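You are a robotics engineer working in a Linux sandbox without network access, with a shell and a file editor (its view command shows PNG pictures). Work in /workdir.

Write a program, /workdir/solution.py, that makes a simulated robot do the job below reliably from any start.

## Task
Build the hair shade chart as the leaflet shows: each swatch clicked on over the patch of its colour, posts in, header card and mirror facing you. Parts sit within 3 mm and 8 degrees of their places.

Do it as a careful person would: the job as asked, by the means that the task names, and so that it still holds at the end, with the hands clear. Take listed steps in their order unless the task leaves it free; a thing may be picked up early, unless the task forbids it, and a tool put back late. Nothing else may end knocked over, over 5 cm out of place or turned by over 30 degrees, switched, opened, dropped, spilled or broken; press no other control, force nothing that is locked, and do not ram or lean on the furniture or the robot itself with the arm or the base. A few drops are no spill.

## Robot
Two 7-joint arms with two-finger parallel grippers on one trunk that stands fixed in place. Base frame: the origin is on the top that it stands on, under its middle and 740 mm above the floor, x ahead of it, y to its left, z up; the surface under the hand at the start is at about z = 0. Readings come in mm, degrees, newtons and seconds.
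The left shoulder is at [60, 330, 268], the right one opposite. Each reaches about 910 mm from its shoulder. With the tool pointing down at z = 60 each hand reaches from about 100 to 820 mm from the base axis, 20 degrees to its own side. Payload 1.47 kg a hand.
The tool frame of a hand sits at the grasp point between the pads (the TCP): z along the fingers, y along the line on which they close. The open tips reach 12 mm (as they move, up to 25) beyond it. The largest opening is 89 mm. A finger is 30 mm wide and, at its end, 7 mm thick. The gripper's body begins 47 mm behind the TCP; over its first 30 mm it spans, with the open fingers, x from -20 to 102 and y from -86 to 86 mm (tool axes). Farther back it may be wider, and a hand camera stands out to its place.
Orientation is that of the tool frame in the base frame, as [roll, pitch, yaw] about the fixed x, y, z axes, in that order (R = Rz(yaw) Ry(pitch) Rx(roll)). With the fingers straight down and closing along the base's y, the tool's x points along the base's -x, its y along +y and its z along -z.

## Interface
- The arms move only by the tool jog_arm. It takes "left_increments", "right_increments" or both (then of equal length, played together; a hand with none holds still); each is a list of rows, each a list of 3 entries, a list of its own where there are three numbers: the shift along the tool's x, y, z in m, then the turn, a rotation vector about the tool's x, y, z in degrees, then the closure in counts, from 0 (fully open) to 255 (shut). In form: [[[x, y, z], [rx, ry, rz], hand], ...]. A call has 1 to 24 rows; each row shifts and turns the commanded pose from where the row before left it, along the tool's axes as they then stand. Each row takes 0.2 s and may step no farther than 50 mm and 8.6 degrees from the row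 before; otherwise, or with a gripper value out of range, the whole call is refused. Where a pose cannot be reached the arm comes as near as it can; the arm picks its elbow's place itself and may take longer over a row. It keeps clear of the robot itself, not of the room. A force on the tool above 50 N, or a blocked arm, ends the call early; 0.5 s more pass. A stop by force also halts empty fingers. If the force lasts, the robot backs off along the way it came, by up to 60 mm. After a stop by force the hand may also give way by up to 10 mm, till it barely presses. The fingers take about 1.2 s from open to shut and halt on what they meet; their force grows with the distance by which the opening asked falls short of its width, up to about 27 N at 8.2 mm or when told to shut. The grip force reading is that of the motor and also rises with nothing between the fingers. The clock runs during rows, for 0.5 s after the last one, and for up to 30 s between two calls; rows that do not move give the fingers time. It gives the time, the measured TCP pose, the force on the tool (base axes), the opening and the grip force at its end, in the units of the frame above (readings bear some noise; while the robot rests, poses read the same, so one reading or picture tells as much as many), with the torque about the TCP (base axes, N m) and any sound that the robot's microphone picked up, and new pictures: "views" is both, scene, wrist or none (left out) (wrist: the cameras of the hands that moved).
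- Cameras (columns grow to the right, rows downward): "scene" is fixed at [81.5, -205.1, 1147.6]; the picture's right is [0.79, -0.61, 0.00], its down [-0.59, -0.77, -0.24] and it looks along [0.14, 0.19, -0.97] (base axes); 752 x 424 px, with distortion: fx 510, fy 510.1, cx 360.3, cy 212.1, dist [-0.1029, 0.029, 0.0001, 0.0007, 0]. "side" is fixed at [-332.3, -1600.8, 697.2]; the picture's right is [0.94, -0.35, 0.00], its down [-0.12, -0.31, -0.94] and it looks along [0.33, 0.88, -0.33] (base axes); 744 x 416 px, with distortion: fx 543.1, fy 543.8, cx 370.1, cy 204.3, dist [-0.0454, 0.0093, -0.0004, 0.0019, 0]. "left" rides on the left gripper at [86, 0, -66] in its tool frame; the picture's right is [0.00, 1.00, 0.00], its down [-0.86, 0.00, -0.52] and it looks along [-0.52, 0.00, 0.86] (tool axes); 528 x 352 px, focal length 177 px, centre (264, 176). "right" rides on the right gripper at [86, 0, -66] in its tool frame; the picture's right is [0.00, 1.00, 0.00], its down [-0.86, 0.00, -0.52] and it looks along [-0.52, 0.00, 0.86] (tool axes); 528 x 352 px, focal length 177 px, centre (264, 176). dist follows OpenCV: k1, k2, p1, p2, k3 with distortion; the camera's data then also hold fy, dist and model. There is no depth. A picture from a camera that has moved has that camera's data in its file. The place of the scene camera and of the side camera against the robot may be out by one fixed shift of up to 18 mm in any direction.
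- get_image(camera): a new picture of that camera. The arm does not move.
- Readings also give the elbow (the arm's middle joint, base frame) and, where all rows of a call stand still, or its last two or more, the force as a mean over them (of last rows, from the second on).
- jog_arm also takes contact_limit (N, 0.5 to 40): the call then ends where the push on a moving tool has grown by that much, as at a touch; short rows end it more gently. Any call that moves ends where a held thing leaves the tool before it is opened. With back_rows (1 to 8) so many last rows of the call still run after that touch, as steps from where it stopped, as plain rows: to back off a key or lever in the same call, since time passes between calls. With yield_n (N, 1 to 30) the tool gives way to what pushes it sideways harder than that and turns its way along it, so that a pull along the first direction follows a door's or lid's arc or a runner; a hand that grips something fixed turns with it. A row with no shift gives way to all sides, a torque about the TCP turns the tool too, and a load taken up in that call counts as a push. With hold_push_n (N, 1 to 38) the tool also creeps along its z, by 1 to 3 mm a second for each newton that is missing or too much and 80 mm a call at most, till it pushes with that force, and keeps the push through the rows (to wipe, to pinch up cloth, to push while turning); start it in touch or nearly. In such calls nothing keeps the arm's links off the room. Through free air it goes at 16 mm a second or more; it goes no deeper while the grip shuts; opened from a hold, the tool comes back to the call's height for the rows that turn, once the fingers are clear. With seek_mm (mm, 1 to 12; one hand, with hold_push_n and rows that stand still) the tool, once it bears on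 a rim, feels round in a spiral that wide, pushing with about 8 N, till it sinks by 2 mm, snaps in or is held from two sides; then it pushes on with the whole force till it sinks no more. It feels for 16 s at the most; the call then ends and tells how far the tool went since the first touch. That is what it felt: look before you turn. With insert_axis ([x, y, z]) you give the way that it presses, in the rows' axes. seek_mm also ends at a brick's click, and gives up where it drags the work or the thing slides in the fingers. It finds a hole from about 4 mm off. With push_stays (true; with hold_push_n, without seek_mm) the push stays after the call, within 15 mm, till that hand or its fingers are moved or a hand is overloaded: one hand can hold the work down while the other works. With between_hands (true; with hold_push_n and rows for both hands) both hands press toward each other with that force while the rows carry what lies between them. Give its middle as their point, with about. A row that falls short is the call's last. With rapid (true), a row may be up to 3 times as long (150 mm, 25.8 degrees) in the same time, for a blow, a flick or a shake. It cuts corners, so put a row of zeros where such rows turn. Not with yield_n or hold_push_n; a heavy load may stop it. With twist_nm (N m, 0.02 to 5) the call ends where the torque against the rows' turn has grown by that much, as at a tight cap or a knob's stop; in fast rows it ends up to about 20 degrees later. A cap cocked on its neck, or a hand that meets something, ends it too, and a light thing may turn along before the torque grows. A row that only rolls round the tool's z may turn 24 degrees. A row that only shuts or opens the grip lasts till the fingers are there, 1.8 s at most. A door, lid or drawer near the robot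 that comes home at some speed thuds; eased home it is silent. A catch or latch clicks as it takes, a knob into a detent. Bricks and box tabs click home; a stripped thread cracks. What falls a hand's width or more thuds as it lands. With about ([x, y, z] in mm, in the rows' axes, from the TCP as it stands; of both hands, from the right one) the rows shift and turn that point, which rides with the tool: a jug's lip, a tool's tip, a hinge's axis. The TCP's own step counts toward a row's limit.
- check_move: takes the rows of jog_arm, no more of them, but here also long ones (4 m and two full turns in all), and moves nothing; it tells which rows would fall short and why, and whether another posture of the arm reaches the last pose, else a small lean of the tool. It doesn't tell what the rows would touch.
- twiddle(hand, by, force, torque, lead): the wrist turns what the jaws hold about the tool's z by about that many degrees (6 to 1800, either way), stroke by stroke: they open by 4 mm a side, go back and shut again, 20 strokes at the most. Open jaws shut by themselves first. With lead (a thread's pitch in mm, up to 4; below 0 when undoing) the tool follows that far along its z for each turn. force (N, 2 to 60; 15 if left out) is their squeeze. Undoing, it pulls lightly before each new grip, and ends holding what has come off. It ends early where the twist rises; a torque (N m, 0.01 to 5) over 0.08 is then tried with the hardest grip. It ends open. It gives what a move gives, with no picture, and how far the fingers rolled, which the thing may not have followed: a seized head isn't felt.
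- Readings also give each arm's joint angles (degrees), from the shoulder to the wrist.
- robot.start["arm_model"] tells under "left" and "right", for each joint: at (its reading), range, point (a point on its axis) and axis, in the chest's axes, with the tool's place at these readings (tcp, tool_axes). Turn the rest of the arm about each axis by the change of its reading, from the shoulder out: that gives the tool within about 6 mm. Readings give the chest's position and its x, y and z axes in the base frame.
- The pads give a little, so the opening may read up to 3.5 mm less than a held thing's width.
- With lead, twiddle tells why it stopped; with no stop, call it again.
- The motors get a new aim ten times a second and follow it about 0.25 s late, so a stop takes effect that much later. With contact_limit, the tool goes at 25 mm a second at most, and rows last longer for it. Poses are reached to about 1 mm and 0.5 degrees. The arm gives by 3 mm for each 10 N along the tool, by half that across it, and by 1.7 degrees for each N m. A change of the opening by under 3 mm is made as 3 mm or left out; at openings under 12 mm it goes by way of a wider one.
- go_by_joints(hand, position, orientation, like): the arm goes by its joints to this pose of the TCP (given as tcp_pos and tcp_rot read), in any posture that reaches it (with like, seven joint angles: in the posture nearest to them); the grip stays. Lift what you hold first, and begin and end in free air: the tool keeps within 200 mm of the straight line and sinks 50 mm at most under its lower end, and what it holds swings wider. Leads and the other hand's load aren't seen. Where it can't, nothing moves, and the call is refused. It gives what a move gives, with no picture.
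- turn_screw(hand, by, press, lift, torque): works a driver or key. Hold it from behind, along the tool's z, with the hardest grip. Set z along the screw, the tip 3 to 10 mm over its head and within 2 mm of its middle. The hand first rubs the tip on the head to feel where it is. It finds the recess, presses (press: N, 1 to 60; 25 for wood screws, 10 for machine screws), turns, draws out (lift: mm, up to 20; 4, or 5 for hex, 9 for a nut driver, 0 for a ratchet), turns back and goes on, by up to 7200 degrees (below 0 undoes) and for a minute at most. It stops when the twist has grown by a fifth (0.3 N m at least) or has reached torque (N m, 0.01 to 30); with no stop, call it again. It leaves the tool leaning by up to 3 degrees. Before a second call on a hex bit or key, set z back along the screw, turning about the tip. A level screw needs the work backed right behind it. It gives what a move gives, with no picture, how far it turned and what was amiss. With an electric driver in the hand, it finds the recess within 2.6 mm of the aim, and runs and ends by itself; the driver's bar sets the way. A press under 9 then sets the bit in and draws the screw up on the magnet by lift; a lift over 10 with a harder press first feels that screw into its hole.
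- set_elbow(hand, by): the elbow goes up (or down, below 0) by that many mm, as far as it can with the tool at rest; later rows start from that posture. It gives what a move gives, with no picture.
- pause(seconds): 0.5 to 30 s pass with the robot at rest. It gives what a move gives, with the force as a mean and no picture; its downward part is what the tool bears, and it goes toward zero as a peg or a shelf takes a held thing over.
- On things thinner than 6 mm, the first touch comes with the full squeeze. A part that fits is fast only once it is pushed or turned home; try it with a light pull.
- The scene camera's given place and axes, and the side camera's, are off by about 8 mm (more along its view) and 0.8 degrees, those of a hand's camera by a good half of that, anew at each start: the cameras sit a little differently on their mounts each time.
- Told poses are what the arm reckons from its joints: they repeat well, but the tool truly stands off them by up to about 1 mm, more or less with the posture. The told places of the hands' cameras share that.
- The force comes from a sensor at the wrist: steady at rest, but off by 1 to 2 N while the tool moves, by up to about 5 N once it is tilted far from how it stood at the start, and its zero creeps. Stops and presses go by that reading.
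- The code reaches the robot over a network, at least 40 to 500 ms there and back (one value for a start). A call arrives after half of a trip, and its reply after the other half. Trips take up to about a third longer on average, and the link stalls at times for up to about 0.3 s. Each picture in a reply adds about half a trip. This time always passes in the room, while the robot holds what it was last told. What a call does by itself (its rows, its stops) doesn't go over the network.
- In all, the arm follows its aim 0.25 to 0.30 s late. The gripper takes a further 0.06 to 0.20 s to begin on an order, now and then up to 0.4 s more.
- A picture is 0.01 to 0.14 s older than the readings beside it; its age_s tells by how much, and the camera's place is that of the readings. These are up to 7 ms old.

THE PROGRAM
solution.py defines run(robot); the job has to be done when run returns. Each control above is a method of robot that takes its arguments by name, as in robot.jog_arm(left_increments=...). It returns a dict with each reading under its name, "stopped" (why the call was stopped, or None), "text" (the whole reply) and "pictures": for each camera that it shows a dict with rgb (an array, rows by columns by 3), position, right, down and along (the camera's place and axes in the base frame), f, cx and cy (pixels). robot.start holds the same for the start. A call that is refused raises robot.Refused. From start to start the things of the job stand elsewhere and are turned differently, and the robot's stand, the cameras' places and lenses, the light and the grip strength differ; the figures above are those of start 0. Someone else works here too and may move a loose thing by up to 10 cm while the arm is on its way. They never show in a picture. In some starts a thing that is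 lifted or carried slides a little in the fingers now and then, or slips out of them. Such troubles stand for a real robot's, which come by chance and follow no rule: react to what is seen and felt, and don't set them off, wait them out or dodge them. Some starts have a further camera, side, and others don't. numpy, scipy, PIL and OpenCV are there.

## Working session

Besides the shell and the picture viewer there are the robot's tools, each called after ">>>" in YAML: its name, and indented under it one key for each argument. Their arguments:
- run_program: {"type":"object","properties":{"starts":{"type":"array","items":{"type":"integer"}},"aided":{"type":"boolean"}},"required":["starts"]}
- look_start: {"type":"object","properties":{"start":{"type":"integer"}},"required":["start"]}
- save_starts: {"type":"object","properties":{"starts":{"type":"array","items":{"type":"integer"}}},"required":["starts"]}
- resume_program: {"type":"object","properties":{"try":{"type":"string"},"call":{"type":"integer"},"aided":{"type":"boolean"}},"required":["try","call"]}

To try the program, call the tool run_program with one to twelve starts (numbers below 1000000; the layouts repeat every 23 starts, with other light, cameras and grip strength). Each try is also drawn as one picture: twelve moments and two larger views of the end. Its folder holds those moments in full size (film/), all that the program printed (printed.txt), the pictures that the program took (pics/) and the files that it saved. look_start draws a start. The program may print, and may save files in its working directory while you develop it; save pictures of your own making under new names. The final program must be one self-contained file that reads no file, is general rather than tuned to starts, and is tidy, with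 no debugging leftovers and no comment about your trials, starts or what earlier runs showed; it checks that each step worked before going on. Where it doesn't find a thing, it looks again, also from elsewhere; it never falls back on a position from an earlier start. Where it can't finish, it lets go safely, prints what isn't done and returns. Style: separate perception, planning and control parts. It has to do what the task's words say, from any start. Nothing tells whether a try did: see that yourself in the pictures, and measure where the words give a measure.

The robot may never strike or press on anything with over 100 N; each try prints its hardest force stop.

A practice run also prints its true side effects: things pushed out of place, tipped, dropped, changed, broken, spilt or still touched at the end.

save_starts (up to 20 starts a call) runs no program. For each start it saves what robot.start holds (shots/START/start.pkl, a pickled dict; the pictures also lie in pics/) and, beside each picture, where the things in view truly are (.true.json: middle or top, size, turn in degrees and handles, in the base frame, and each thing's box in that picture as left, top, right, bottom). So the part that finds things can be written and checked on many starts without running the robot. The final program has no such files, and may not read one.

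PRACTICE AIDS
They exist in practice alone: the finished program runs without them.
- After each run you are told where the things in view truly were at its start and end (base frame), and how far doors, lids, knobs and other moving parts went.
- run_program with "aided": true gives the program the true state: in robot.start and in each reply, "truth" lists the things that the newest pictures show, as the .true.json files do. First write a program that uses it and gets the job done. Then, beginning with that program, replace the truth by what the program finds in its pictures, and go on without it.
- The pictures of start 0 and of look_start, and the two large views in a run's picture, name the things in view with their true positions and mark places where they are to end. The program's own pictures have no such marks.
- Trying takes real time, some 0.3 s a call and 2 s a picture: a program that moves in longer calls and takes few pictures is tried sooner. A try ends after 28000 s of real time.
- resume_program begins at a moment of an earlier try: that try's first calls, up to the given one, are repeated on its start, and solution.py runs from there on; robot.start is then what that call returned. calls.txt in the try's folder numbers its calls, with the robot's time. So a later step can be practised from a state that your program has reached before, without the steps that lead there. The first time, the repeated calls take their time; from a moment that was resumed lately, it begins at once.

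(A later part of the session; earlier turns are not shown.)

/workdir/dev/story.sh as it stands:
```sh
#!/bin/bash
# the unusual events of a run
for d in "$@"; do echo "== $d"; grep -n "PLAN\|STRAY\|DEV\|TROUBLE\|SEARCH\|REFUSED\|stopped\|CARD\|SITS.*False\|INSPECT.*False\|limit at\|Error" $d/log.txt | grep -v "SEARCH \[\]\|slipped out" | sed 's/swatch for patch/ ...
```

>>> run_program:
  starts: [157,158,159,160,161,162,163,164,165,166,167,168]

```text
start 157: the program ran to its end; ended at 864 s after 434 calls; force stops 0; side effects: none; picture: runs/042_start157/film.png
truly, at the start (base frame, mm): grooved post middle [196.0, -427.0, 52.0], turned -42.0 degrees; grooved post middle [503.0, -158.0, 52.0], turned 0.0 degrees; header card middle [465.0, 310.0, 47.0], turned -90.0 degrees; small mirror middle [354.0, -494.0, 47.0], turned -90.0 degrees; black hair swatch middle [63.0, -176.0, 9.0], turned -115.0 degrees; brown hair swatch middle [630.0, 249.0, 9.0], turned 178.0 degrees; gold hair swatch middle [286.0, -223.0, 9.0], turned -31.0 degrees; silver hair swatch middle [335.0, 210.0, 9.0], turned 2.0 degrees; purple hair swatch middle [579.0, -384.0, 9.0], turned -16.0 degrees; red hair swatch middle [391.0, 366.0, 9.0], turned -142.0 degrees; orange hair swatch middle [134.0, 120.0, 9.0], turned -67.0 degrees; pink hair swatch middle [365.0, -294.0, 9.0], turned 38.0 degrees; leaflet middle [648.0, -51.0, 133.0], turned -91.0 degrees; sealed tint gloves carton middle [680.0, -550.0, 45.0], turned -82.0 degrees
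truly, at the end (base frame, mm): grooved post middle [437.0, -123.0, 58.0], turned 90.0 degrees; grooved post middle [437.0, 102.0, 58.0], turned 90.0 degrees; header card middle [437.0, -11.0, 84.0], turned -90.0 degrees; small mirror middle [316.0, -124.0, 53.0], turned -90.0 degrees; black hair swatch middle [350.0, 90.0, 27.0], turned -90.0 degrees; brown hair swatch middle [350.0, 36.0, 27.0], turned -90.0 degrees; gold hair swatch middle [350.0, -18.0, 27.0], turned -90.0 degrees; silver hair swatch middle [351.0, -72.0, 27.0], turned -90.0 degrees; purple hair swatch middle [258.0, 90.0, 27.0], turned -90.0 degrees; red hair swatch middle [258.0, 36.0, 27.0], turned -90.0 degrees; orange hair swatch middle [258.0, -18.0, 27.0], turned -90.0 degrees; pink hair swatch middle [258.0, -72.0, 27.0], turned -90.0 degrees; leaflet middle [648.0, -51.0, 133.0], turned -91.0 degrees
The chart is built.

start 158: the program ran to its end; ended at 1178 s after 561 calls; force stops 0; side effects: none; picture: runs/042_start158/film.png
truly, at the start (base frame, mm): grooved post middle [529.0, -381.0, 52.0], turned 113.0 degrees; grooved post middle [301.0, -221.0, 52.0], turned -161.0 degrees; header card middle [365.0, 310.0, 47.0], turned -90.0 degrees; small mirror middle [205.0, -181.0, 47.0], turned 67.0 degrees; black hair swatch middle [312.0, -288.0, 9.0], turned 82.0 degrees; brown hair swatch middle [531.0, 248.0, 9.0], turned 141.0 degrees; gold hair swatch middle [434.0, -471.0, 9.0], turned -4.0 degrees; silver hair swatch middle [240.0, 351.0, 9.0], turned -53.0 degrees; purple hair swatch middle [47.0, -91.0, 9.0], turned -4.0 degrees; red hair swatch middle [59.0, 165.0, 9.0], turned -71.0 degrees; orange hair swatch middle [436.0, 196.0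, 9.0], turned -145.0 degrees; pink hair swatch middle [77.0, -218.0, 9.0], turned 171.0 degrees; leaflet middle [517.0, -91.0, 133.0], turned -102.0 degrees; sealed tint gloves carton middle [580.0, -550.0, 45.0], turned -82.0 degrees
truly, at the end (base frame, mm): grooved post middle [338.0, -122.0, 58.0], turned 90.0 degrees; grooved post middle [337.0, 102.0, 58.0], turned -90.0 degrees; header card middle [337.0, -11.0, 84.0], turned -90.0 degrees; small mirror middle [215.0, -123.0, 53.0], turned -90.0 degrees; black hair swatch middle [250.0, 90.0, 27.0], turned -90.0 degrees; brown hair swatch middle [250.0, 36.0, 27.0], turned -90.0 degrees; gold hair swatch middle [251.0, -18.0, 27.0], turned -90.0 degrees; silver hair swatch middle [251.0, -72.0, 27.0], turned -90.0 degrees; purple hair swatch middle [158.0, 90.0, 27.0], turned -90.0 degrees; red hair swatch middle [158.0, 36.0, 27.0], turned -90.0 degrees; orange hair swatch middle [159.0, -18.0, 27.0], turned -90.0 degrees; pink hair swatch middle [159.0, -72.0, 27.0], turned -90.0 degrees; leaflet middle [517.0, -91.0, 133.0], turned -102.0 degrees
The chart is built.

start 159: the program ran to its end; ended at 910 s after 501 calls; force stops 0; side effects: none; picture: runs/042_start159/film.png
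truly, at the start (base frame, mm): grooved post middle [200.0, -148.0, 52.0], turned 117.0 degrees; grooved post middle [550.0, -313.0, 52.0], turned -77.0 degrees; header card middle [465.0, 410.0, 47.0], turned -90.0 degrees; small mirror middle [474.0, -121.0, 47.0], turned 7.0 degrees; black hair swatch middle [305.0, -343.0, 9.0], turned -46.0 degrees; brown hair swatch middle [356.0, 279.0, 9.0], turned -125.0 degrees; gold hair swatch middle [273.0, -114.0, 9.0], turned 171.0 degrees; silver hair swatch middle [372.0, 471.0, 9.0], turned 68.0 degrees; purple hair swatch middle [356.0, -124.0, 9.0], turned 167.0 degrees; red hair swatch middle [105.0, 210.0, 9.0], turned 6.0 degrees; orange hair swatch middle [325.0, 361.0, 9.0], turned -65.0 degrees; pink hair swatch middle [193.0, -259.0, 9.0], turned 54.0 degrees; leaflet middle [668.0, 75.0, 133.0], turned -90.0 degrees
truly, at the end (base frame, mm): grooved post middle [437.0, 202.0, 58.0], turned 90.0 degrees; grooved post middle [438.0, -22.0, 58.0], turned -90.0 degrees; header card middle [437.0, 90.0, 84.0], turned -90.0 degrees; small mirror middle [315.0, -23.0, 53.0], turned -90.0 degrees; black hair swatch middle [350.0, 190.0, 27.0], turned -90.0 degrees; brown hair swatch middle [350.0, 136.0, 27.0], turned -90.0 degrees; gold hair swatch middle [350.0, 82.0, 27.0], turned -90.0 degrees; silver hair swatch middle [350.0, 28.0, 27.0], turned -90.0 degrees; purple hair swatch middle [258.0, 190.0, 27.0], turned -90.0 degrees; red hair swatch middle [258.0, 136.0, 27.0], turned -90.0 degrees; orange hair swatch middle [258.0, 82.0, 27.0], turned -90.0 degrees; pink hair swatch middle [258.0, 28.0, 27.0], turned -90.0 degrees; leaflet middle [668.0, 75.0, 133.0], turned -90.0 degrees
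The chart is built.

start 160: the program ran to its end; ended at 1453 s after 635 calls; force stops 0; side effects: none; picture: runs/042_start160/film.png
truly, at the start (base frame, mm): grooved post middle [290.0, -192.0, 52.0], turned 18.0 degrees; grooved post middle [411.0, -159.0, 52.0], turned 143.0 degrees; header card middle [415.0, 460.0, 47.0], turned -90.0 degrees; small mirror middle [401.0, -320.0, 47.0], turned -38.0 degrees; black hair swatch middle [115.0, -58.0, 9.0], turned 15.0 degrees; brown hair swatch middle [235.0, 581.0, 9.0], turned 168.0 degrees; gold hair swatch middle [423.0, -78.0, 9.0], turned 161.0 degrees; silver hair swatch middle [229.0, 345.0, 9.0], turned 113.0 degrees; purple hair swatch middle [241.0, -89.0, 9.0], turned -10.0 degrees; red hair swatch middle [334.0, 346.0, 9.0], turned 80.0 degrees; orange hair swatch middle [559.0, 369.0, 9.0], turned 73.0 degrees; pink hair swatch middle [117.0, -187.0, 9.0], turned 67.0 degrees; leaflet middle [591.0, 32.0, 133.0], turned -94.0 degrees
truly, at the end (base frame, mm): grooved post middle [387.0, 28.0, 58.0], turned 90.0 degrees; grooved post middle [387.0, 252.0, 58.0], turned 90.0 degrees; header card middle [387.0, 139.0, 84.0], turned -90.0 degrees; small mirror middle [265.0, 26.0, 53.0], turned -89.0 degrees; black hair swatch middle [300.0, 240.0, 27.0], turned -90.0 degrees; brown hair swatch middle [300.0, 186.0, 27.0], turned -90.0 degrees; gold hair swatch middle [300.0, 132.0, 27.0], turned -90.0 degrees; silver hair swatch middle [300.0, 78.0, 27.0], turned -90.0 degrees; purple hair swatch middle [208.0, 240.0, 27.0], turned -90.0 degrees; red hair swatch middle [208.0, 186.0, 27.0], turned -90.0 degrees; orange hair swatch middle [208.0, 132.0, 27.0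], turned -90.0 degrees; pink hair swatch middle [208.0, 78.0, 27.0], turned -90.0 degrees; leaflet middle [591.0, 32.0, 133.0], turned -94.0 degrees
The chart is built.

start 161: the program ran to its end; ended at 1250 s after 599 calls; force stops 0; side effects: none; picture: runs/042_start161/film.png
truly, at the start (base frame, mm): grooved post middle [225.0, -215.0, 52.0], turned -11.0 degrees; grooved post middle [461.0, -350.0, 52.0], turned -124.0 degrees; header card middle [465.0, 310.0, 47.0], turned -90.0 degrees; small mirror middle [589.0, -289.0, 47.0], turned 21.0 degrees; black hair swatch middle [472.0, -456.0, 9.0], turned -130.0 degrees; brown hair swatch middle [329.0, 352.0, 9.0], turned -166.0 degrees; gold hair swatch middle [441.0, -236.0, 9.0], turned 128.0 degrees; silver hair swatch middle [88.0, 68.0, 9.0], turned -16.0 degrees; purple hair swatch middle [266.0, -268.0, 9.0], turned 89.0 degrees; red hair swatch middle [70.0, 209.0, 9.0], turned 39.0 degrees; orange hair swatch middle [377.0, 209.0, 9.0], turned -136.0 degrees; pink hair swatch middle [300.0, -369.0, 9.0], turned 99.0 degrees; leaflet middle [652.0, 20.0, 133.0], turned -93.0 degrees; sealed tint gloves carton middle [680.0, -550.0, 45.0], turned -82.0 degrees
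truly, at the end (base frame, mm): grooved post middle [437.0, 103.0, 58.0], turned 90.0 degrees; grooved post middle [438.0, -121.0, 58.0], turned 90.0 degrees; header card middle [437.0, -10.0, 84.0], turned -90.0 degrees; small mirror middle [316.0, -124.0, 53.0], turned -90.0 degrees; black hair swatch middle [350.0, 90.0, 27.0], turned -90.0 degrees; brown hair swatch middle [350.0, 36.0, 27.0], turned -90.0 degrees; gold hair swatch middle [351.0, -18.0, 27.0], turned -90.0 degrees; silver hair swatch middle [351.0, -72.0, 27.0], turned -89.0 degrees; purple hair swatch middle [258.0, 90.0, 27.0], turned -90.0 degrees; red hair swatch middle [258.0, 36.0, 27.0], turned -89.0 degrees; orange hair swatch middle [259.0, -18.0, 27.0], turned -90.0 degrees; pink hair swatch middle [259.0, -72.0, 27.0], turned -90.0 degrees; leaflet middle [652.0, 20.0, 133.0], turned -93.0 degrees
The chart is built.

start 162: the program ran to its end; ended at 1120 s after 607 calls; force stops 0; side effects: none; picture: runs/042_start162/film.png
truly, at the start (base frame, mm): grooved post middle [398.0, -362.0, 52.0], turned -40.0 degrees; grooved post middle [488.0, -67.0, 52.0], turned -31.0 degrees; header card middle [465.0, 310.0, 47.0], turned -90.0 degrees; small mirror middle [278.0, -234.0, 47.0], turned -146.0 degrees; black hair swatch middle [398.0, -237.0, 9.0], turned -144.0 degrees; brown hair swatch middle [151.0, 162.0, 9.0], turned 20.0 degrees; gold hair swatch middle [396.0, -559.0, 9.0], turned 97.0 degrees; silver hair swatch middle [387.0, 208.0, 9.0], turned 53.0 degrees; purple hair swatch middle [142.0, -176.0, 9.0], turned -11.0 degrees; red hair swatch middle [402.0, 365.0, 9.0], turned 22.0 degrees; orange hair swatch middle [138.0, -60.0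, 9.0], turned -124.0 degrees; pink hair swatch middle [155.0, -273.0, 9.0], turned -101.0 degrees; leaflet middle [646.0, -109.0, 133.0], turned -89.0 degrees; sealed tint gloves carton middle [680.0, -550.0, 45.0], turned -82.0 degrees
truly, at the end (base frame, mm): grooved post middle [438.0, -122.0, 58.0], turned 90.0 degrees; grooved post middle [437.0, 103.0, 58.0], turned -90.0 degrees; header card middle [437.0, -10.0, 84.0], turned -90.0 degrees; small mirror middle [316.0, -124.0, 53.0], turned -90.0 degrees; black hair swatch middle [350.0, 90.0, 27.0], turned -90.0 degrees; brown hair swatch middle [350.0, 36.0, 27.0], turned -90.0 degrees; gold hair swatch middle [350.0, -18.0, 27.0], turned -90.0 degrees; silver hair swatch middle [350.0, -72.0, 27.0], turned -90.0 degrees; purple hair swatch middle [258.0, 90.0, 27.0], turned -90.0 degrees; red hair swatch middle [258.0, 36.0, 27.0], turned -90.0 degrees; orange hair swatch middle [258.0, -18.0, 27.0], turned -90.0 degrees; pink hair swatch middle [258.0, -72.0, 27.0], turned -90.0 degrees; leaflet middle [646.0, -109.0, 133.0], turned -89.0 degrees
The chart is built.

start 163: the program ran to its end; ended at 1191 s after 574 calls; force stops 0; side effects: none; picture: runs/042_start163/film.png
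truly, at the start (base frame, mm): grooved post middle [313.0, -41.0, 52.0], turned 36.0 degrees; grooved post middle [308.0, -223.0, 52.0], turned -92.0 degrees; header card middle [689.0, 315.0, 47.0], turned -135.0 degrees; small mirror middle [91.0, -92.0, 47.0], turned -168.0 degrees; black hair swatch middle [33.0, 203.0, 9.0], turned 116.0 degrees; brown hair swatch middle [575.0, 385.0, 9.0], turned 18.0 degrees; gold hair swatch middle [10.0, -209.0, 9.0], turned -61.0 degrees; silver hair swatch middle [475.0, 445.0, 9.0], turned 13.0 degrees; purple hair swatch middle [245.0, 322.0, 9.0], turned 154.0 degrees; red hair swatch middle [580.0, 480.0, 9.0], turned 65.0 degrees; orange hair swatch middle [380.0, 440.0, 9.0], turned 63.0 degrees; pink hair swatch middle [214.0, -178.0, 9.0], turned -163.0 degrees; leaflet middle [615.0, -1.0, 133.0], turned -134.0 degrees
truly, at the end (base frame, mm): grooved post middle [450.0, 206.0, 35.0], turned -120.0 degrees; grooved post middle [365.0, 28.0, 58.0], turned 45.0 degrees; header card middle [689.0, 315.0, 47.0], turned -135.0 degrees; small mirror middle [278.0, 113.0, 53.0], turned -135.0 degrees; black hair swatch middle [453.0, 240.0, 27.0], turned -135.0 degrees; brown hair swatch middle [415.0, 202.0, 27.0], turned -135.0 degrees; gold hair swatch middle [377.0, 164.0, 27.0], turned -135.0 degrees; silver hair swatch middle [338.0, 125.0, 27.0], turned -135.0 degrees; purple hair swatch middle [388.0, 305.0, 27.0], turned -135.0 degrees; red hair swatch middle [350.0, 267.0, 27.0], turned -135.0 degrees; orange hair swatch middle [311.0, 229.0, 27.0], turned -135.0 degrees; pink hair swatch middle [273.0, 191.0, 27.0], turned -135.0 degrees; leaflet middle [615.0, -1.0, 133.0], turned -134.0 degrees
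Trouble: no hand can bring the post to its place.
Trouble: no hand can bring the post to its place.
Trouble: no hand can bring the post to its place.
Trouble: no hand can bring the post to its place.
Not fitted: post, header card.

start 164: the program ran to its end; ended at 1027 s after 539 calls; force stops 0; side effects: none; picture: runs/042_start164/film.png
truly, at the start (base frame, mm): grooved post middle [392.0, -246.0, 52.0], turned 14.0 degrees; grooved post middle [345.0, -356.0, 52.0], turned -127.0 degrees; header card middle [415.0, 310.0, 47.0], turned -90.0 degrees; small mirror middle [273.0, -279.0, 47.0], turned 145.0 degrees; black hair swatch middle [92.0, -83.0, 9.0], turned -19.0 degrees; brown hair swatch middle [159.0, 423.0, 9.0], turned -7.0 degrees; gold hair swatch middle [454.0, -192.0, 9.0], turned 158.0 degrees; silver hair swatch middle [474.0, 91.0, 9.0], turned 12.0 degrees; purple hair swatch middle [406.0, -439.0, 9.0], turned 127.0 degrees; red hair swatch middle [170.0, 246.0, 9.0], turned 104.0 degrees; orange hair swatch middle [311.0, 292.0, 9.0], turned -34.0 degrees; pink hair swatch middle [246.0, -410.0, 9.0], turned 110.0 degrees; leaflet middle [615.0, -3.0, 133.0], turned -90.0 degrees
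truly, at the end (base frame, mm): grooved post middle [387.0, 102.0, 58.0], turned 90.0 degrees; grooved post middle [388.0, -122.0, 58.0], turned -90.0 degrees; header card middle [387.0, -10.0, 84.0], turned -90.0 degrees; small mirror middle [266.0, -124.0, 53.0], turned -90.0 degrees; black hair swatch middle [300.0, 90.0, 27.0], turned -90.0 degrees; brown hair swatch middle [300.0, 36.0, 27.0], turned -90.0 degrees; gold hair swatch middle [301.0, -18.0, 27.0], turned -90.0 degrees; silver hair swatch middle [301.0, -72.0, 27.0], turned -90.0 degrees; purple hair swatch middle [208.0, 90.0, 27.0], turned -90.0 degrees; red hair swatch middle [208.0, 36.0, 27.0], turned -90.0 degrees; orange hair swatch middle [209.0, -18.0, 27.0], turned -90.0 degrees; pink hair swatch middle [209.0, -72.0, 27.0], turned -91.0 degrees; leaflet middle [616.0, -3.0, 133.0], turned -90.0 degrees
The chart is built.

start 165: the program ran to its end; ended at 1101 s after 596 calls; force stops 0; side effects: none; picture: runs/042_start165/film.png
truly, at the start (base frame, mm): grooved post middle [164.0, -80.0, 52.0], turned -96.0 degrees; grooved post middle [350.0, -339.0, 52.0], turned -164.0 degrees; header card middle [465.0, 410.0, 47.0], turned -90.0 degrees; small mirror middle [541.0, -390.0, 47.0], turned -162.0 degrees; black hair swatch middle [411.0, -69.0, 9.0], turned 84.0 degrees; brown hair swatch middle [259.0, 300.0, 9.0], turned -67.0 degrees; gold hair swatch middle [262.0, -122.0, 9.0], turned -25.0 degrees; silver hair swatch middle [588.0, 337.0, 9.0], turned 127.0 degrees; purple hair swatch middle [349.0, -175.0, 9.0], turned 77.0 degrees; red hair swatch middle [142.0, 230.0, 9.0], turned 125.0 degrees; orange hair swatch middle [189.0, 525.0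, 9.0], turned 172.0 degrees; pink hair swatch middle [466.0, -219.0, 9.0], turned -86.0 degrees; leaflet middle [650.0, -15.0, 133.0], turned -94.0 degrees
truly, at the end (base frame, mm): grooved post middle [437.0, 202.0, 58.0], turned 90.0 degrees; grooved post middle [437.0, -22.0, 58.0], turned -90.0 degrees; header card middle [437.0, 89.0, 84.0], turned -90.0 degrees; small mirror middle [315.0, -23.0, 53.0], turned -90.0 degrees; black hair swatch middle [350.0, 190.0, 27.0], turned -90.0 degrees; brown hair swatch middle [350.0, 136.0, 27.0], turned -90.0 degrees; gold hair swatch middle [350.0, 82.0, 27.0], turned -90.0 degrees; silver hair swatch middle [350.0, 28.0, 27.0], turned -90.0 degrees; purple hair swatch middle [258.0, 190.0, 27.0], turned -90.0 degrees; red hair swatch middle [258.0, 136.0, 27.0], turned -90.0 degrees; orange hair swatch middle [258.0, 82.0, 27.0], turned -90.0 degrees; pink hair swatch middle [258.0, 28.0, 27.0], turned -90.0 degrees; leaflet middle [650.0, -15.0, 133.0], turned -94.0 degrees
The chart is built.

start 166: the program ran to its end; ended at 1428 s after 706 calls; force stops 0; side effects: none; picture: runs/042_start166/film.png
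truly, at the start (base frame, mm): grooved post middle [222.0, 14.0, 52.0], turned -79.0 degrees; grooved post middle [341.0, -201.0, 52.0], turned -49.0 degrees; header card middle [689.0, 315.0, 47.0], turned -135.0 degrees; small mirror middle [168.0, -206.0, 47.0], turned 87.0 degrees; black hair swatch middle [-62.0, 119.0, 9.0], turned 108.0 degrees; brown hair swatch middle [438.0, 369.0, 9.0], turned -135.0 degrees; gold hair swatch middle [105.0, 207.0, 9.0], turned 21.0 degrees; silver hair swatch middle [588.0, 536.0, 9.0], turned -77.0 degrees; purple hair swatch middle [120.0, -7.0, 9.0], turned 124.0 degrees; red hair swatch middle [603.0, 338.0, 9.0], turned -74.0 degrees; orange hair swatch middle [234.0, 474.0, 9.0], turned 95.0 degrees; pink hair swatch middle [68.0, -137.0, 9.0], turned -134.0 degrees; leaflet middle [536.0, -33.0, 133.0], turned -132.0 degrees
truly, at the end (base frame, mm): grooved post middle [524.0, 187.0, 58.0], turned -134.0 degrees; grooved post middle [365.0, 28.0, 58.0], turned -136.0 degrees; header card middle [444.0, 107.0, 84.0], turned -135.0 degrees; small mirror middle [277.0, 114.0, 53.0], turned -136.0 degrees; black hair swatch middle [453.0, 240.0, 27.0], turned -135.0 degrees; brown hair swatch middle [415.0, 202.0, 27.0], turned -135.0 degrees; gold hair swatch middle [377.0, 164.0, 27.0], turned -135.0 degrees; silver hair swatch middle [338.0, 125.0, 27.0], turned -135.0 degrees; purple hair swatch middle [388.0, 305.0, 27.0], turned -135.0 degrees; red hair swatch middle [350.0, 267.0, 27.0], turned -135.0 degrees; orange hair swatch middle [311.0, 229.0, 27.0], turned -135.0 degrees; pink hair swatch middle [273.0, 190.0, 27.0], turned -135.0 degrees; leaflet middle [536.0, -33.0, 133.0], turned -132.0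 degrees
The chart is built.

start 167: the program ran to its end; ended at 1039 s after 485 calls; force stops 0; side effects: none; picture: runs/042_start167/film.png
truly, at the start (base frame, mm): grooved post middle [249.0, -193.0, 52.0], turned -80.0 degrees; grooved post middle [194.0, -347.0, 52.0], turned 166.0 degrees; header card middle [465.0, 310.0, 47.0], turned -90.0 degrees; small mirror middle [406.0, -481.0, 47.0], turned -171.0 degrees; black hair swatch middle [260.0, -441.0, 9.0], turned 39.0 degrees; brown hair swatch middle [573.0, 213.0, 9.0], turned 130.0 degrees; gold hair swatch middle [363.0, -384.0, 9.0], turned -23.0 degrees; silver hair swatch middle [165.0, 336.0, 9.0], turned 12.0 degrees; purple hair swatch middle [567.0, -401.0, 9.0], turned 26.0 degrees; red hair swatch middle [385.0, 444.0, 9.0], turned 165.0 degrees; orange hair swatch middle [132.0, 167.0, 9.0], turned -98.0 degrees; pink hair swatch middle [381.0, -299.0, 9.0], turned 109.0 degrees; leaflet middle [665.0, -92.0, 133.0], turned -89.0 degrees; sealed tint gloves carton middle [680.0, -550.0, 45.0], turned -82.0 degrees
truly, at the end (base frame, mm): grooved post middle [437.0, 102.0, 58.0], turned 90.0 degrees; grooved post middle [438.0, -122.0, 58.0], turned 90.0 degrees; header card middle [437.0, -10.0, 84.0], turned -90.0 degrees; small mirror middle [315.0, -123.0, 53.0], turned -90.0 degrees; black hair swatch middle [350.0, 90.0, 27.0], turned -90.0 degrees; brown hair swatch middle [350.0, 36.0, 27.0], turned -90.0 degrees; gold hair swatch middle [351.0, -18.0, 27.0], turned -90.0 degrees; silver hair swatch middle [351.0, -72.0, 27.0], turned -90.0 degrees; purple hair swatch middle [258.0, 90.0, 27.0], turned -90.0 degrees; red hair swatch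 middle [258.0, 36.0, 27.0], turned -91.0 degrees; orange hair swatch middle [259.0, -18.0, 27.0], turned -90.0 degrees; pink hair swatch middle [259.0, -72.0, 27.0], turned -90.0 degrees; leaflet middle [665.0, -92.0, 133.0], turned -89.0 degrees
The chart is built.

start 168: the program ran to its end; ended at 1072 s after 571 calls; force stops 0; side effects: none; picture: runs/042_start168/film.png
truly, at the start (base frame, mm): grooved post middle [263.0, -445.0, 52.0], turned 97.0 degrees; grooved post middle [428.0, -325.0, 52.0], turned 96.0 degrees; header card middle [415.0, 310.0, 47.0], turned -90.0 degrees; small mirror middle [259.0, -348.0, 47.0], turned -160.0 degrees; black hair swatch middle [338.0, -501.0, 9.0], turned -116.0 degrees; brown hair swatch middle [510.0, 238.0, 9.0], turned -104.0 degrees; gold hair swatch middle [518.0, -507.0, 9.0], turned -122.0 degrees; silver hair swatch middle [225.0, 195.0, 9.0], turned -169.0 degrees; purple hair swatch middle [228.0, -235.0, 9.0], turned -92.0 degrees; red hair swatch middle [14.0, 132.0, 9.0], turned 107.0 degrees; orange hair swatch middle [96.0, -80.0, 9.0], turned -51.0 degrees; pink hair swatch middle [603.0, -337.0, 9.0], turned 100.0 degrees; leaflet middle [545.0, -46.0, 133.0], turned -103.0 degrees; sealed tint gloves carton middle [630.0, -550.0, 45.0], turned -82.0 degrees
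truly, at the end (base frame, mm): grooved post middle [388.0, -122.0, 58.0], turned -90.0 degrees; grooved post middle [387.0, 103.0, 58.0], turned -90.0 degrees; header card middle [387.0, -10.0, 84.0], turned -90.0 degrees; small mirror middle [265.0, -124.0, 53.0], turned -90.0 degrees; black hair swatch middle [300.0, 90.0, 27.0], turned -90.0 degrees; brown hair swatch middle [300.0, 36.0, 27.0], turned -90.0 degrees; gold hair swatch middle [301.0, -18.0, 27.0], turned -90.0 degrees; silver hair swatch middle [301.0, -72.0, 27.0], turned -90.0 degrees; purple hair swatch middle [208.0, 90.0, 27.0], turned -90.0 degrees; red hair swatch middle [208.0, 36.0, 27.0], turned -90.0 degrees; orange hair swatch middle [209.0, -18.0, 27.0], turned -90.0 degrees; pink hair swatch middle [209.0, -72.0, 27.0], turned -90.0 degrees; leaflet middle [582.0, 249.0, 133.0], turned -94.0 degrees
The chart is built.
```

```bash
cd /workdir; grep -n "sameness\|LARGE" runs/042_start168/log.txt | awk '!/sameness (1.0|0.9)/' ; W=170 dev/story.sh runs/042_start168 runs/042_start163 | cut -c1-170 | head -90
```

```text
39:LARGE [451.9 -23.8   0. ] h-102.9 t0.0
40:LARGE [415.7 310.2   0. ] h90.0 t0.0
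== runs/042_start168
41:CARD [417.7 309.6   3.7] h-90.0 t1.4
117:PLAN sw 3 [ 537.6 -520.5    0. ] h-121.8 t0.0 right grip 0 lean 40 40 DRAG c14.0 -> [ 457.6 -520.5    0. ] h-121.8 t0.0
131:SEARCH ['sw 3']
143:STRAY sw 3 [ 467.4 -520.4    0. ] h-121.6 t0.0 [0.0, 0.0, 1.0] 0.82 
244:DEV DROP sw 6 1 1 [235.8  34.4  69.8] h-89.9 t0.2
250:SEARCH ['sw 6']
266:STRAY sw 6 [232.7  36.   19.4] h-89.7 t1.5 [-0.02, 0.02, 1.0] 0.83 
276:STRAY sw 6 [232.8  36.   19.6] h-89.7 t1.8 [-0.02, 0.03, 1.0] 0.84 
277:PLAN sw 6 [232.9  35.7  18. ] h-90.0 t0.0 left grip 0 lean 0 0 DRAG c0.9 -> [232.9  35.7  18. ] h-90.0 t0.0
404:DEV DROP post 0.31 5 [385.4 117.   57.8] h-90.1 t0.1
410:SEARCH ['post']
423:STRAY post [311.1 110.   35.5] h166.5 t74.2 [-0.02, 0.96, -0.27] 0.81 
435:STRAY post [311.1 110.1  35.4] h166.4 t74.2 [-0.01, 0.96, -0.27] 0.79 
436:PLAN post [311.1 110.1  35.4] h166.4 t74.2 right grip 20 lean 25 80 TAIL c36.7 -> [ 75.2 113.6   0. ] h-58.6 t0.0
449:REFUSED it found no way there; nothing moved [ 89.9 122.5 234.7] (array([62.8, 52.3,  3.1, 61.4, -7.3, 91.1, -9.6]), array([  64.5,   47.8,    0. ,   70.3,   45.4,  1
456:SEARCH ['post']
469:STRAY post [ 75.3 113.    0. ] h122.0 t0.0 [0.0, 0.0, 1.0] 0.98 
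521:DEV DROP post 1 1 [ 387.7 -120.4   58.4] h-90.2 t0.2
634:PLAN header card [417.7 309.6   3.7] h-90.0 t1.4 left grip 5 lean 1 0  c0.9 -> [386.9 -10.3  41.5] h-90.0 t0.0
692:DEV DROP mirror 0.91 12 [ 266.2 -116.    63.4] h-96.4 t0.3
698:SEARCH ['mirror']
709:STRAY mirror [ 324.3 -240.2   26.8] h123.3 t62.8 [0.03, 0.89, -0.46] 0.95 
720:STRAY mirror [ 324.5 -240.1   27.2] h123.3 t62.4 [0.02, 0.89, -0.46] 0.91 
721:PLAN mirror [ 324.5 -240.1   27.2] h123.3 t62.4 left grip 29.6 lean 33 84 TAIL c39.4 -> [ 460.6 -359.3   73.6] h-101.7 t55.0
734:REFUSED it found no way there; nothing moved [ 452.6 -357.6  423.4] (array([ 74.6,  44.7,   3.7,  60.8, -32.8,  89.3, -64.8]), array([ 73.4,  43. ,   0. ,  57.6, -89.
741:SEARCH ['mirror']
754:STRAY mirror [ 448.3 -321.8   15.6] h-134.6 t82.5 [-0.02, -0.99, 0.13] 0.86 
766:STRAY mirror [ 448.1 -321.8   15.4] h-134.4 t82.4 [0.01, -0.99, 0.13] 0.79 
767:PLAN mirror [ 448.1 -321.8   15.4] h-134.4 t82.4 right grip 58 lean 15 67 TAIL c20.3 -> [ 639.6 -366.5    0. ] h-89.4 t0.0
778:REFUSED it found no way there; nothing moved [ 637.7 -366.5  323.8] (array([ -6.9,  16.2,  -2.4, 121.2,  10.6,  55.8,  28. ]), array([-10.3,  -1.3,   0. , 141. , -21.
785:SEARCH ['mirror']
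800:STRAY mirror [ 639.9 -365.1    0. ] h-89.1 t0.0 [0.0, 0.0, 1.0] 0.83 
== runs/042_start163
33:CARD [692.3 314.1   3.8] h-135.0 t0.6
111:PLAN sw 3 [  32.6 -198.     0. ] h-60.5 t0.0 left grip 0 lean 40 40 DRAG c18.2 -> [ 112.6 -198.     0. ] h-60.5 t0.0
129:SEARCH ['sw 3']
158:STRAY sw 3 [  62.9 -199.9    0. ] h-61.4 t0.0 [0.0, 0.0, 1.0] 0.92 
159:PLAN sw 3 [  62.9 -199.9    0. ] h-61.4 t0.0 left grip 0 lean 28 28 DRAG c17.3 -> [  76.8 -205.7    0. ] h-61.4 t0.0
177:SEARCH ['sw 3']
190:TROUBLE there is no clear way for the left arm
206:STRAY sw 3 [  76.8 -206.3    0. ] h-61.4 t0.0 [0.0, 0.0, 1.0] 0.89 
342:DEV DROP sw 7 0.71 5 [355.9 260.2  65.4] h-77.2 t0.1
348:SEARCH ['sw 7']
359:STRAY sw 7 [347.1 299.9  24.3] h-37.2 t21.1 [0.33, -0.13, 0.93] 0.91 
369:STRAY sw 7 [347.1 299.7  24.3] h-37.4 t21.4 [0.34, -0.14, 0.93] 0.91 
370:PLAN sw 7 [347.1 299.7  24.3] h-37.4 t21.4 right grip 26 lean 24 23 TAIL c18.8 -> [320.6 426.7   0.1] h-37.4 t0.0
388:SEARCH ['sw 7']
400:STRAY sw 7 [321.7 427.1   0. ] h-37.5 t0.0 [0.0, 0.0, 1.0] 0.94 
498:DEV DROP post 0.75 5 [498.7 161.5  80.2] h42.9 t0.1
504:SEARCH ['post']
517:STRAY post [492.1 174.7  34.6] h-125.6 t87.7 [-0.16, 0.99, -0.04] 0.67 
528:STRAY post [492.8 175.3  40.7] h-119.9 t84.4 [-0.7, 0.71, -0.1] 0.9 
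529:PLAN post [492.8 175.3  40.7] h-119.9 t84.4 NONE
530:TROUBLE no hand can bring the post to its place
549:DEV DROP post 1 1 [365.2  31.2  57.6] h-135.1 t0.2
555:SEARCH ['post']
566:STRAY post [365.   27.7   8.3] h-132.5 t0.3 [0.01, -0.0, 1.0] 0.8 
576:STRAY post [365.2  28.    7. ] h-133.5 t0.3 [0.0, -0.0, 1.0] 0.82 
606:PLAN post [492.8 175.3  40.7] h-119.9 t84.4 NONE
607:TROUBLE no hand can bring the post to its place
637:PLAN post [492.8 175.3  40.7] h-119.9 t84.4 NONE
638:TROUBLE no hand can bring the post to its place
658:DEV DROP mirror 0.61 12 [253.8  53.8  61.9] h-147.5 t0.3
664:SEARCH ['mirror']
676:STRAY mirror [318.6 -41.   27.4] h-2.8 t62.4 [0.01, 0.89, -0.46] 0.93 
686:STRAY mirror [318.7 -41.   27.3] h-3.3 t62.3 [0.01, 0.89, -0.46] 0.95 
687:PLAN mirror [318.7 -41.   27.3] h-3.3 t62.3 left grip 29.6 lean 0 0 TAIL c3.6 -> [273.2 -86.8  25.9] h176.7 t62.0
702:SEARCH ['mirror']
715:STRAY mirror [274.  -85.5  27.1] h175.8 t61.7 [0.0, 0.88, -0.47] 0.96 
726:STRAY mirror [274.  -85.4  27.4] h175.8 t61.5 [-0.0, 0.88, -0.48] 0.92 
727:PLAN mirror [274.  -85.4  27.4] h175.8 t61.5 left grip 29.6 lean 33 83 TAIL c41.5 -> [ 270.5 -160.2   73.6] h-94.2 t55.0
745:SEARCH ['mirror']
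763:STRAY mirror [ 248.5 -162.7   14.7] h-85.9 t82.9 [-0.06, -0.99, 0.12] 0.91 
775:STRAY mirror [ 248.5 -162.8   14.5] h-86.0 t82.5 [-0.05, -0.99, 0.13] 0.83 
776:PLAN mirror [ 248.5 -162.8   14.5] h-86.0 t82.5 left grip 58 lean 15 67 TAIL c27.6 -> [ 420.2 -253.1    0. ] h-86.0 t0.0
795:SEARCH ['mirror']
811:STRAY mirror [ 421. -253.    0.] h-87.7 t0.0 [0.0, 0.0, 1.0] 0.88 
882:PLAN post [492.8 175.3  40.7] h-119.9 t84.4 NONE
883:TROUBLE no hand can bring the post to its place
```

```bash
cd /workdir && grep -n "sameness" runs/042_start168/log.txt | tr '\n' ' '; echo; sed -n '720,900p' runs/042_start168/log.txt | grep -v "offset\|fit \[" | cut -c1-200 | head -130
```

```text
70:   sameness 1.0 98:   sameness 1.0 126:   sameness 1.0 152:   sameness 1.0 179:   sameness 1.0 206:   sameness 1.0 237:   sameness 1.0 284:   sameness 1.0 298:   sameness 1.0 328:   sameness 1.0 396:   sameness 1.0 445:   sameness 1.0 481:   sameness 1.0 513:   sameness 1.0 642:   sameness 1.0 684:   sameness 1.0 730:   sameness 1.0 775:   sameness 1.0 811:   sameness 1.0 
STRAY mirror [ 324.5 -240.1   27.2] h123.3 t62.4 [0.02, 0.89, -0.46] 0.91 
PLAN mirror [ 324.5 -240.1   27.2] h123.3 t62.4 left grip 29.6 lean 33 84 TAIL cost 39.4 = g37.9 p0.0 q0.0 -> [ 460.6 -359.3   73.6] h-101.7 t55.0
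  #476 885s jo l [ 389.8 -198.6  177.4] F [-0.4 -0.4 -0.4] T [0.05, 0.03, -0.02] w 44.7    
  #477 886s go l [ 389.3 -198.8  227.6] F [-0.3 -0.5 -0.6] T [0.08, 0.08, -0.03] w 44.7    
  #478 889s go l [ 324.3 -243.7  143.3] F [-0.4  0.  -1. ] T [-0.01, -0.1, -0.03] w 44.7    
  #479 picture 122 left [ 229.2 -305.8  151.1]
  #480 890s jo l [ 325.2 -242.6  143.3] F [-0.3 -0.1 -1. ] T [0.02, -0.09, -0.01] w 44.7    
  #481 896s jo l [ 323.6 -241.1   35.5] F [-0.1 -0.1 -0.7] T [0.01, -0.04, 0.01] w 44.7 {'contact_limit': 5.0}   
  #482 picture 123 scene
   sameness 1.0
  #483 898s jo l [ 323.5 -240.8   35.2] F [ 0.1 -0.1 -0.6] T [-0.01, -0.03, 0.01] w 29.9    
  #484 899s jo l [ 324.  -241.3   87.1] F [ 0.2  0.2 -1. ] T [-0.04, 0.0, -0.01] w 29.9    
  #485 901s go l [ 322.9 -241.3  196.7] F [-0.1  0.1 -1.6] T [-0.01, -0.04, 0.01] w 29.9    
REFUSED it found no way there; nothing moved [ 452.6 -357.6  423.4] (array([ 74.6,  44.7,   3.7,  60.8, -32.8,  89.3, -64.8]), array([ 73.4,  43. ,   0. ,  57.6, -89.4,  61.2,  99.1]), array([64.4, 84
  #486 903s go l [ 424.2 -299.4  303. ] F [-0.4  0.3 -2. ] T [-0.1, -0.21, -0.05] w 29.9    
  #487 906s go l [ 452.  -357.5  424.2] F [-0.5  0.  -2.5] T [-0.17, -0.27, -0.01] w 29.9    
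  #488 907s go l [ 453.3 -357.7  123.7] F [ 0.   0.6 -2.3] T [-0.16, -0.23, -0.08] w 29.9    
  #489 910s jo l [ 452.9 -357.8   70.2] F [-0.2  0.3 -0.8] T [-0.16, -0.36, 0.0] w 29.9 {'contact_limit': 3}   
  #490 912s jo l [ 452.5 -357.7   69.6] F [-0.3 -0.1 -2. ] T [-0.16, -0.28, 0.01] w 66.0    
  #491 913s jo l [ 452.6 -357.7  128.9] F [-0.3  0.  -2. ] T [-0.17, -0.26, -0.01] w 66.0    
SEARCH ['mirror']
  #492 916s go l [620.7  62.6 302.1] F [-0.9  0.  -0.9] T [0.03, -0.15, -0.07] w 66.0    
  #493 919s go l [447.5 261.7 394.7] F [ 0.1  0.  -0.6] T [0.0, 0.06, 0.01] w 66.0    
  #494 922s go r [ 419.6 -190.9  443.2] F [-0.7  0.2  0.2] T [-0.03, -0.06, -0.02] w 88.9    
  #495 924s go r [ 439.4 -366.7  209.8] F [-0.6  0.3  0.4] T [-0.04, -0.04, -0.01] w 88.9    
  #496 picture 124 right [ 340.2 -369.3  231.7]
  #497 927s go r [ 487.7 -379.6  217.6] F [-0.6  0.2  0.2] T [-0.03, -0.08, 0.01] w 88.9    
  #498 picture 125 right [ 527.1 -305.5  271.5]
  #499 930s go r [ 522.8 -415.3  210.5] F [-0.9  0.2  0. ] T [-0.04, -0.11, -0.05] w 88.9    
  #500 picture 126 right [ 572.9 -499.7  232.8]
STRAY mirror [ 448.3 -321.8   15.6] h-134.6 t82.5 [-0.02, -0.99, 0.13] 0.86 
  #501 936s go r [ 510.8 -372.   177.5] F [-0.6  0.1  0.4] T [-0.04, -0.09, -0.02] w 88.9    
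  #502 picture 127 right [ 596.2 -419.3  199.7]
  #503 940s go r [ 482.2 -381.2  289.3] F [-0.7  0.2  0.1] T [-0.03, -0.08, 0.0] w 88.9    
  #504 941s go r [ 481.9 -381.2  178.8] F [-0.6  0.1  0.6] T [-0.02, -0.08, 0.01] w 88.9    
  #505 picture 128 right [ 479.  -296.9  233.1]
  #506 942s go r [ 482.3 -381.8  229.3] F [-0.6  0.2  0.5] T [-0.03, -0.07, 0.0] w 88.9    
  #507 947s go r [ 453.3 -371.4  177.5] F [-0.6  0.2  0.2] T [-0.04, -0.05, -0.03] w 88.9    
  #508 picture 129 right [ 368.4 -422.9  199.6]
STRAY mirror [ 448.1 -321.8   15.4] h-134.4 t82.4 [0.01, -0.99, 0.13] 0.79 
PLAN mirror [ 448.1 -321.8   15.4] h-134.4 t82.4 right grip 58 lean 15 67 TAIL cost 20.3 = g19.3 p0.0 q0.0 -> [ 639.6 -366.5    0. ] h-89.4 t0.0
  #509 961s jo r [ 453.2 -371.5  177.4] F [-0.7  0.3  0.1] T [-0.05, -0.07, -0.03] w 72.8    
  #510 963s go r [ 498.9 -371.   142.8] F [-0.6  0.4  0.2] T [-0.07, -0.08, -0.02] w 72.8    
  #511 picture 130 right [ 568.  -435.5  176.3]
  #512 964s jo r [ 500.  -373.1  142.9] F [-0.8  0.3  0.1] T [-0.06, -0.11, -0.02] w 72.8    
  #513 970s jo r [ 499.3 -373.7   27.1] F [-0.5  0.1  0.2] T [-0.02, -0.07, -0.01] w 72.8 {'contact_limit': 5.0}   
  #514 picture 131 scene
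   sameness 1.0
  #515 972s jo r [ 499.2 -373.5   27.2] F [-0.7  0.1  0.5] T [-0.03, -0.08, -0.01] w 58.0    
  #516 974s jo r [ 499.2 -373.5   79. ] F [-0.7  0.  -0.6] T [-0.01, -0.1, -0.03] w 58.0    
REFUSED it found no way there; nothing moved [ 637.7 -366.5  323.8] (array([ -6.9,  16.2,  -2.4, 121.2,  10.6,  55.8,  28. ]), array([-10.3,  -1.3,   0. , 141. , -21.3, -28.4,  14.7]), array([10.3, 36
  #517 976s go r [ 609.2 -423.   162.5] F [-0.4  0.  -0.3] T [0.0, -0.03, 0.01] w 58.0    
  #518 977s go r [ 637.4 -366.1  324.4] F [-0.6  0.1 -0.3] T [0.01, 0.04, 0.02] w 58.0    
  #519 979s go r [ 638.  -366.9  123.3] F [-0.6 -0.1 -0.4] T [0.01, 0.03, 0.04] w 58.0    
  #520 982s jo r [ 637.8 -365.9   74.3] F [-0.7  0.4  0.8] T [0.01, 0.03, 0.03] w 58.0 {'contact_limit': 3}  row 2: the force on the tool changed by as much as was asked; the comm 
  #521 983s jo r [ 637.8 -366.    74.2] F [-0.8 -0.1  0.3] T [0.01, 0.05, 0.05] w 66.3    
  #522 984s jo r [ 637.3 -366.7  133.7] F [-0.6  0.2  0. ] T [0.0, 0.01, 0.01] w 66.3    
SEARCH ['mirror']
  #523 986s jo r [ 638.2 -366.1  134.1] F [-0.6  0.3  0.2] T [-0.01, 0.04, -0.01] w 88.9    
  #524 989s go r [ 566.4 -342.5  270.5] F [-0.5  0.2  0.1] T [-0.04, -0.06, -0.03] w 88.9    
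  #525 990s go r [ 596.6 -394.7  209.5] F [-0.5  0.1 -0.1] T [-0.02, -0.07, 0.0] w 88.9    
  #526 picture 132 right [ 511.5 -446.3  232.2]
  #527 995s go r [ 577.3 -380.3  276.8] F [-0.4  0.1  0.1] T [-0.03, -0.05, 0.01] w 88.9    
  #528 996s go r [ 637.1 -380.1  218. ] F [-0.6  0.3  0.3] T [-0.04, -0.09, 0.02] w 88.9    
  #529 picture 133 right [ 676.3 -305.8  271.3]
  #530 998s go r [ 577.3 -380.8  277.9] F [-0.6  0.3  0.4] T [-0.04, -0.09, 0.01] w 88.9    
  #531 1001s go r [ 577.5 -353.   277. ] F [-0.6  0.2  0.2] T [-0.04, -0.08, 0.0] w 88.9    
  #532 1002s go r [ 637.  -352.7  217.6] F [-0.5  0.2  0.3] T [-0.05, -0.08, -0.01] w 88.9    
  #533 picture 134 right [ 680.8 -425.3  271.6]
STRAY mirror [ 639.9 -365.1    0. ] h-89.1 t0.0 [0.0, 0.0, 1.0] 0.83 
PLAN mirror [ 639.9 -365.1    0. ] h-89.1 t0.0 right grip 58 lean 0 0  cost 10.8 = g0.0 p5.8 q3.5 -> [ 259.8 -123.6    6. ] h-90.0 t0.0
  #534 1009s jo r [ 637.  -352.7  217.7] F [-0.5  0.2  0.2] T [-0.04, -0.06, 0.0] w 72.8    
  #535 1010s go r [ 607.4 -300.6  278.2] F [-0.7  0.2  0.3] T [-0.04, -0.09, 0.01] w 72.8    
  #536 1013s go r [ 619.6 -416.7  203.8] F [-0.4  0.1  0.1] T [-0.02, -0.05, 0.01] w 72.8    
  #537 1014s go r [ 649.9 -364.7  143.1] F [-0.7  0.1  0.1] T [-0.02, -0.1, 0.0] w 72.8    
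  #538 picture 135 right [ 566.3 -368.5  200.7]
  #539 1015s jo r [ 649.6 -365.2  143.6] F [-0.6  0.1  0.2] T [-0.02, -0.08, 0.01] w 72.8    
  #540 1018s jo r [ 649.9 -364.8   78.4] F [-0.6  0.2  0.4] T [-0.04, -0.09, 0.01] w 72.8 {'contact_limit': 5.0}   
  #541 picture 136 scene
   sameness 1.0
  #542 1021s jo r [ 649.8 -364.9   78.5] F [-0.6  0.1  0.6] T [-0.02, -0.08, 0.01] w 57.7    
  #543 1022s jo r [ 649.7 -364.8  130.4] F [-0.2  0.5 -0.6] T [-0.05, -0.03, 0.01] w 57.7    
  #544 1028s go r [ 650.8 -364.7  240.9] F [-0.6  0.   0.1] T [0.01, -0.08, 0.01] w 57.7    
  #545 1029s go r [ 650.  -364.7  330.3] F [-0.4  0.  -0.3] T [0.0, -0.05, 0.01] w 57.7    
  #546 1033s go r [ 240.3 -152.1  629.5] F [-0.3  0.  -0.4] T [-0.01, -0.03, -0.01] w 57.7    
  #547 1036s go r [ 269.2 -123.6  136.3] F [-0.3  0.1 -0.1] T [-0.03, -0.03, 0.01] w 57.7    
  #548 1037s jo r [ 269.4 -123.7  136.3] F [-0.4  0.2 -0.2] T [-0.03, -0.05, 0.02] w 57.7    
  #549 1039s jo l [447.4 261.8 394.9] F [ 0.1  0.  -0.8] T [-0.01, 0.07, 0.0] w 88.9    
  #550 1041s go l [267.9   3.4 238.8] F [ 0.2 -0.2 -1.6] T [-0.18, 0.12, -0.05] w 88.9    
  #551 picture 137 right [ 185.7 -126.6  193.6]
  #552 picture 138 left [269.1 116.2 218.8]
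   in hand 2 [-2.1 -0.5  0.8  0.5  2.   0.9] 0.92 
  #553 1044s jo r [ 266.1 -123.7  103.4] F [-0.4  0.1 -0.3] T [-0.02, -0.06, 0.01] w 57.7 {'contact_limit': 5.0}   
  #554 1046s jo r [ 266.8 -123.7   85. ] F [-0.6 -1.3  4.7] T [-0.17, 0.01, 0.02] w 57.7 {'contact_limit': 8}   
  #555 1048s jo r [ 266.7 -123.8   84.9] F [-0.5  0.   0.4] T [-0.01, -0.07, 0.01] w 66.3    
  #556 1049s jo r [ 266.6 -123.7  142.9] F [-0.5  0.3  0.1] T [-0.05, -0.07, 0.01] w 66.3    
  #557 picture 139 right [ 181.2 -128.4  197.6]
SITS mirror True
  #558 1052s go l [259.5 215.1 401.3] F [ 0.1 -0.5 -1.1] T [0.08, 0.08, -0.01] w 88.9    
  #559 1055s go r [ 286.1 -290.4  401.4] F [-0.5  0.1  0.1] T [0.0, -0.08, 0.01] w 66.3    
  #560 1058s go l [269.1  58.8 248.4] F [ 0.4 -0.4 -1.2] T [-0.03, 0.13, -0.03] w 88.9    
  #561 picture 140 left [270.7 170.  278.4]
  #562 1060s jo r [ 286.1 -290.4  401.2] F [-0.5  0.1  0.4] T [0.0, -0.09, 0.02] w 88.9    
  #563 1064s go l [259.7 214.7 401.2] F [ 0.3 -0.5 -1.1] T [0.07, 0.09, 0.0] w 88.9    
  #564 1066s go r [302.9 -67.5 248.6] F [-0.3  0.1  0.1] T [-0.02, -0.06, -0.01] w 88.9    
  #565 picture 141 right [ 353. -152.  271.]
  #566 1069s go r [ 310.2 -286.1  629.8] F [-0.4  0.2  0.1] T [-0.03, -0.04, 0.0] w 88.9    
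  #567 1072s go l [278.2  -4.2 258.4] F [ 0.1 -0.1 -0.8] T [0.01, 0.08, 0.0] w 88.9    
  #568 picture 142 left [197.2 -51.  323.6]
INSPECT swatch for patch 1 True
INSPECT swatch for patch 2 True
INSPECT swatch for patch 3 True
INSPECT swatch for patch 4 True
INSPECT swatch for patch 5 True
INSPECT swatch for patch 6 True
INSPECT swatch for patch 7 True
INSPECT swatch for patch 8 True
INSPECT post True
INSPECT post True
INSPECT header card True
INSPECT mirror True
SEARCH []
cpu 150.328611342
```

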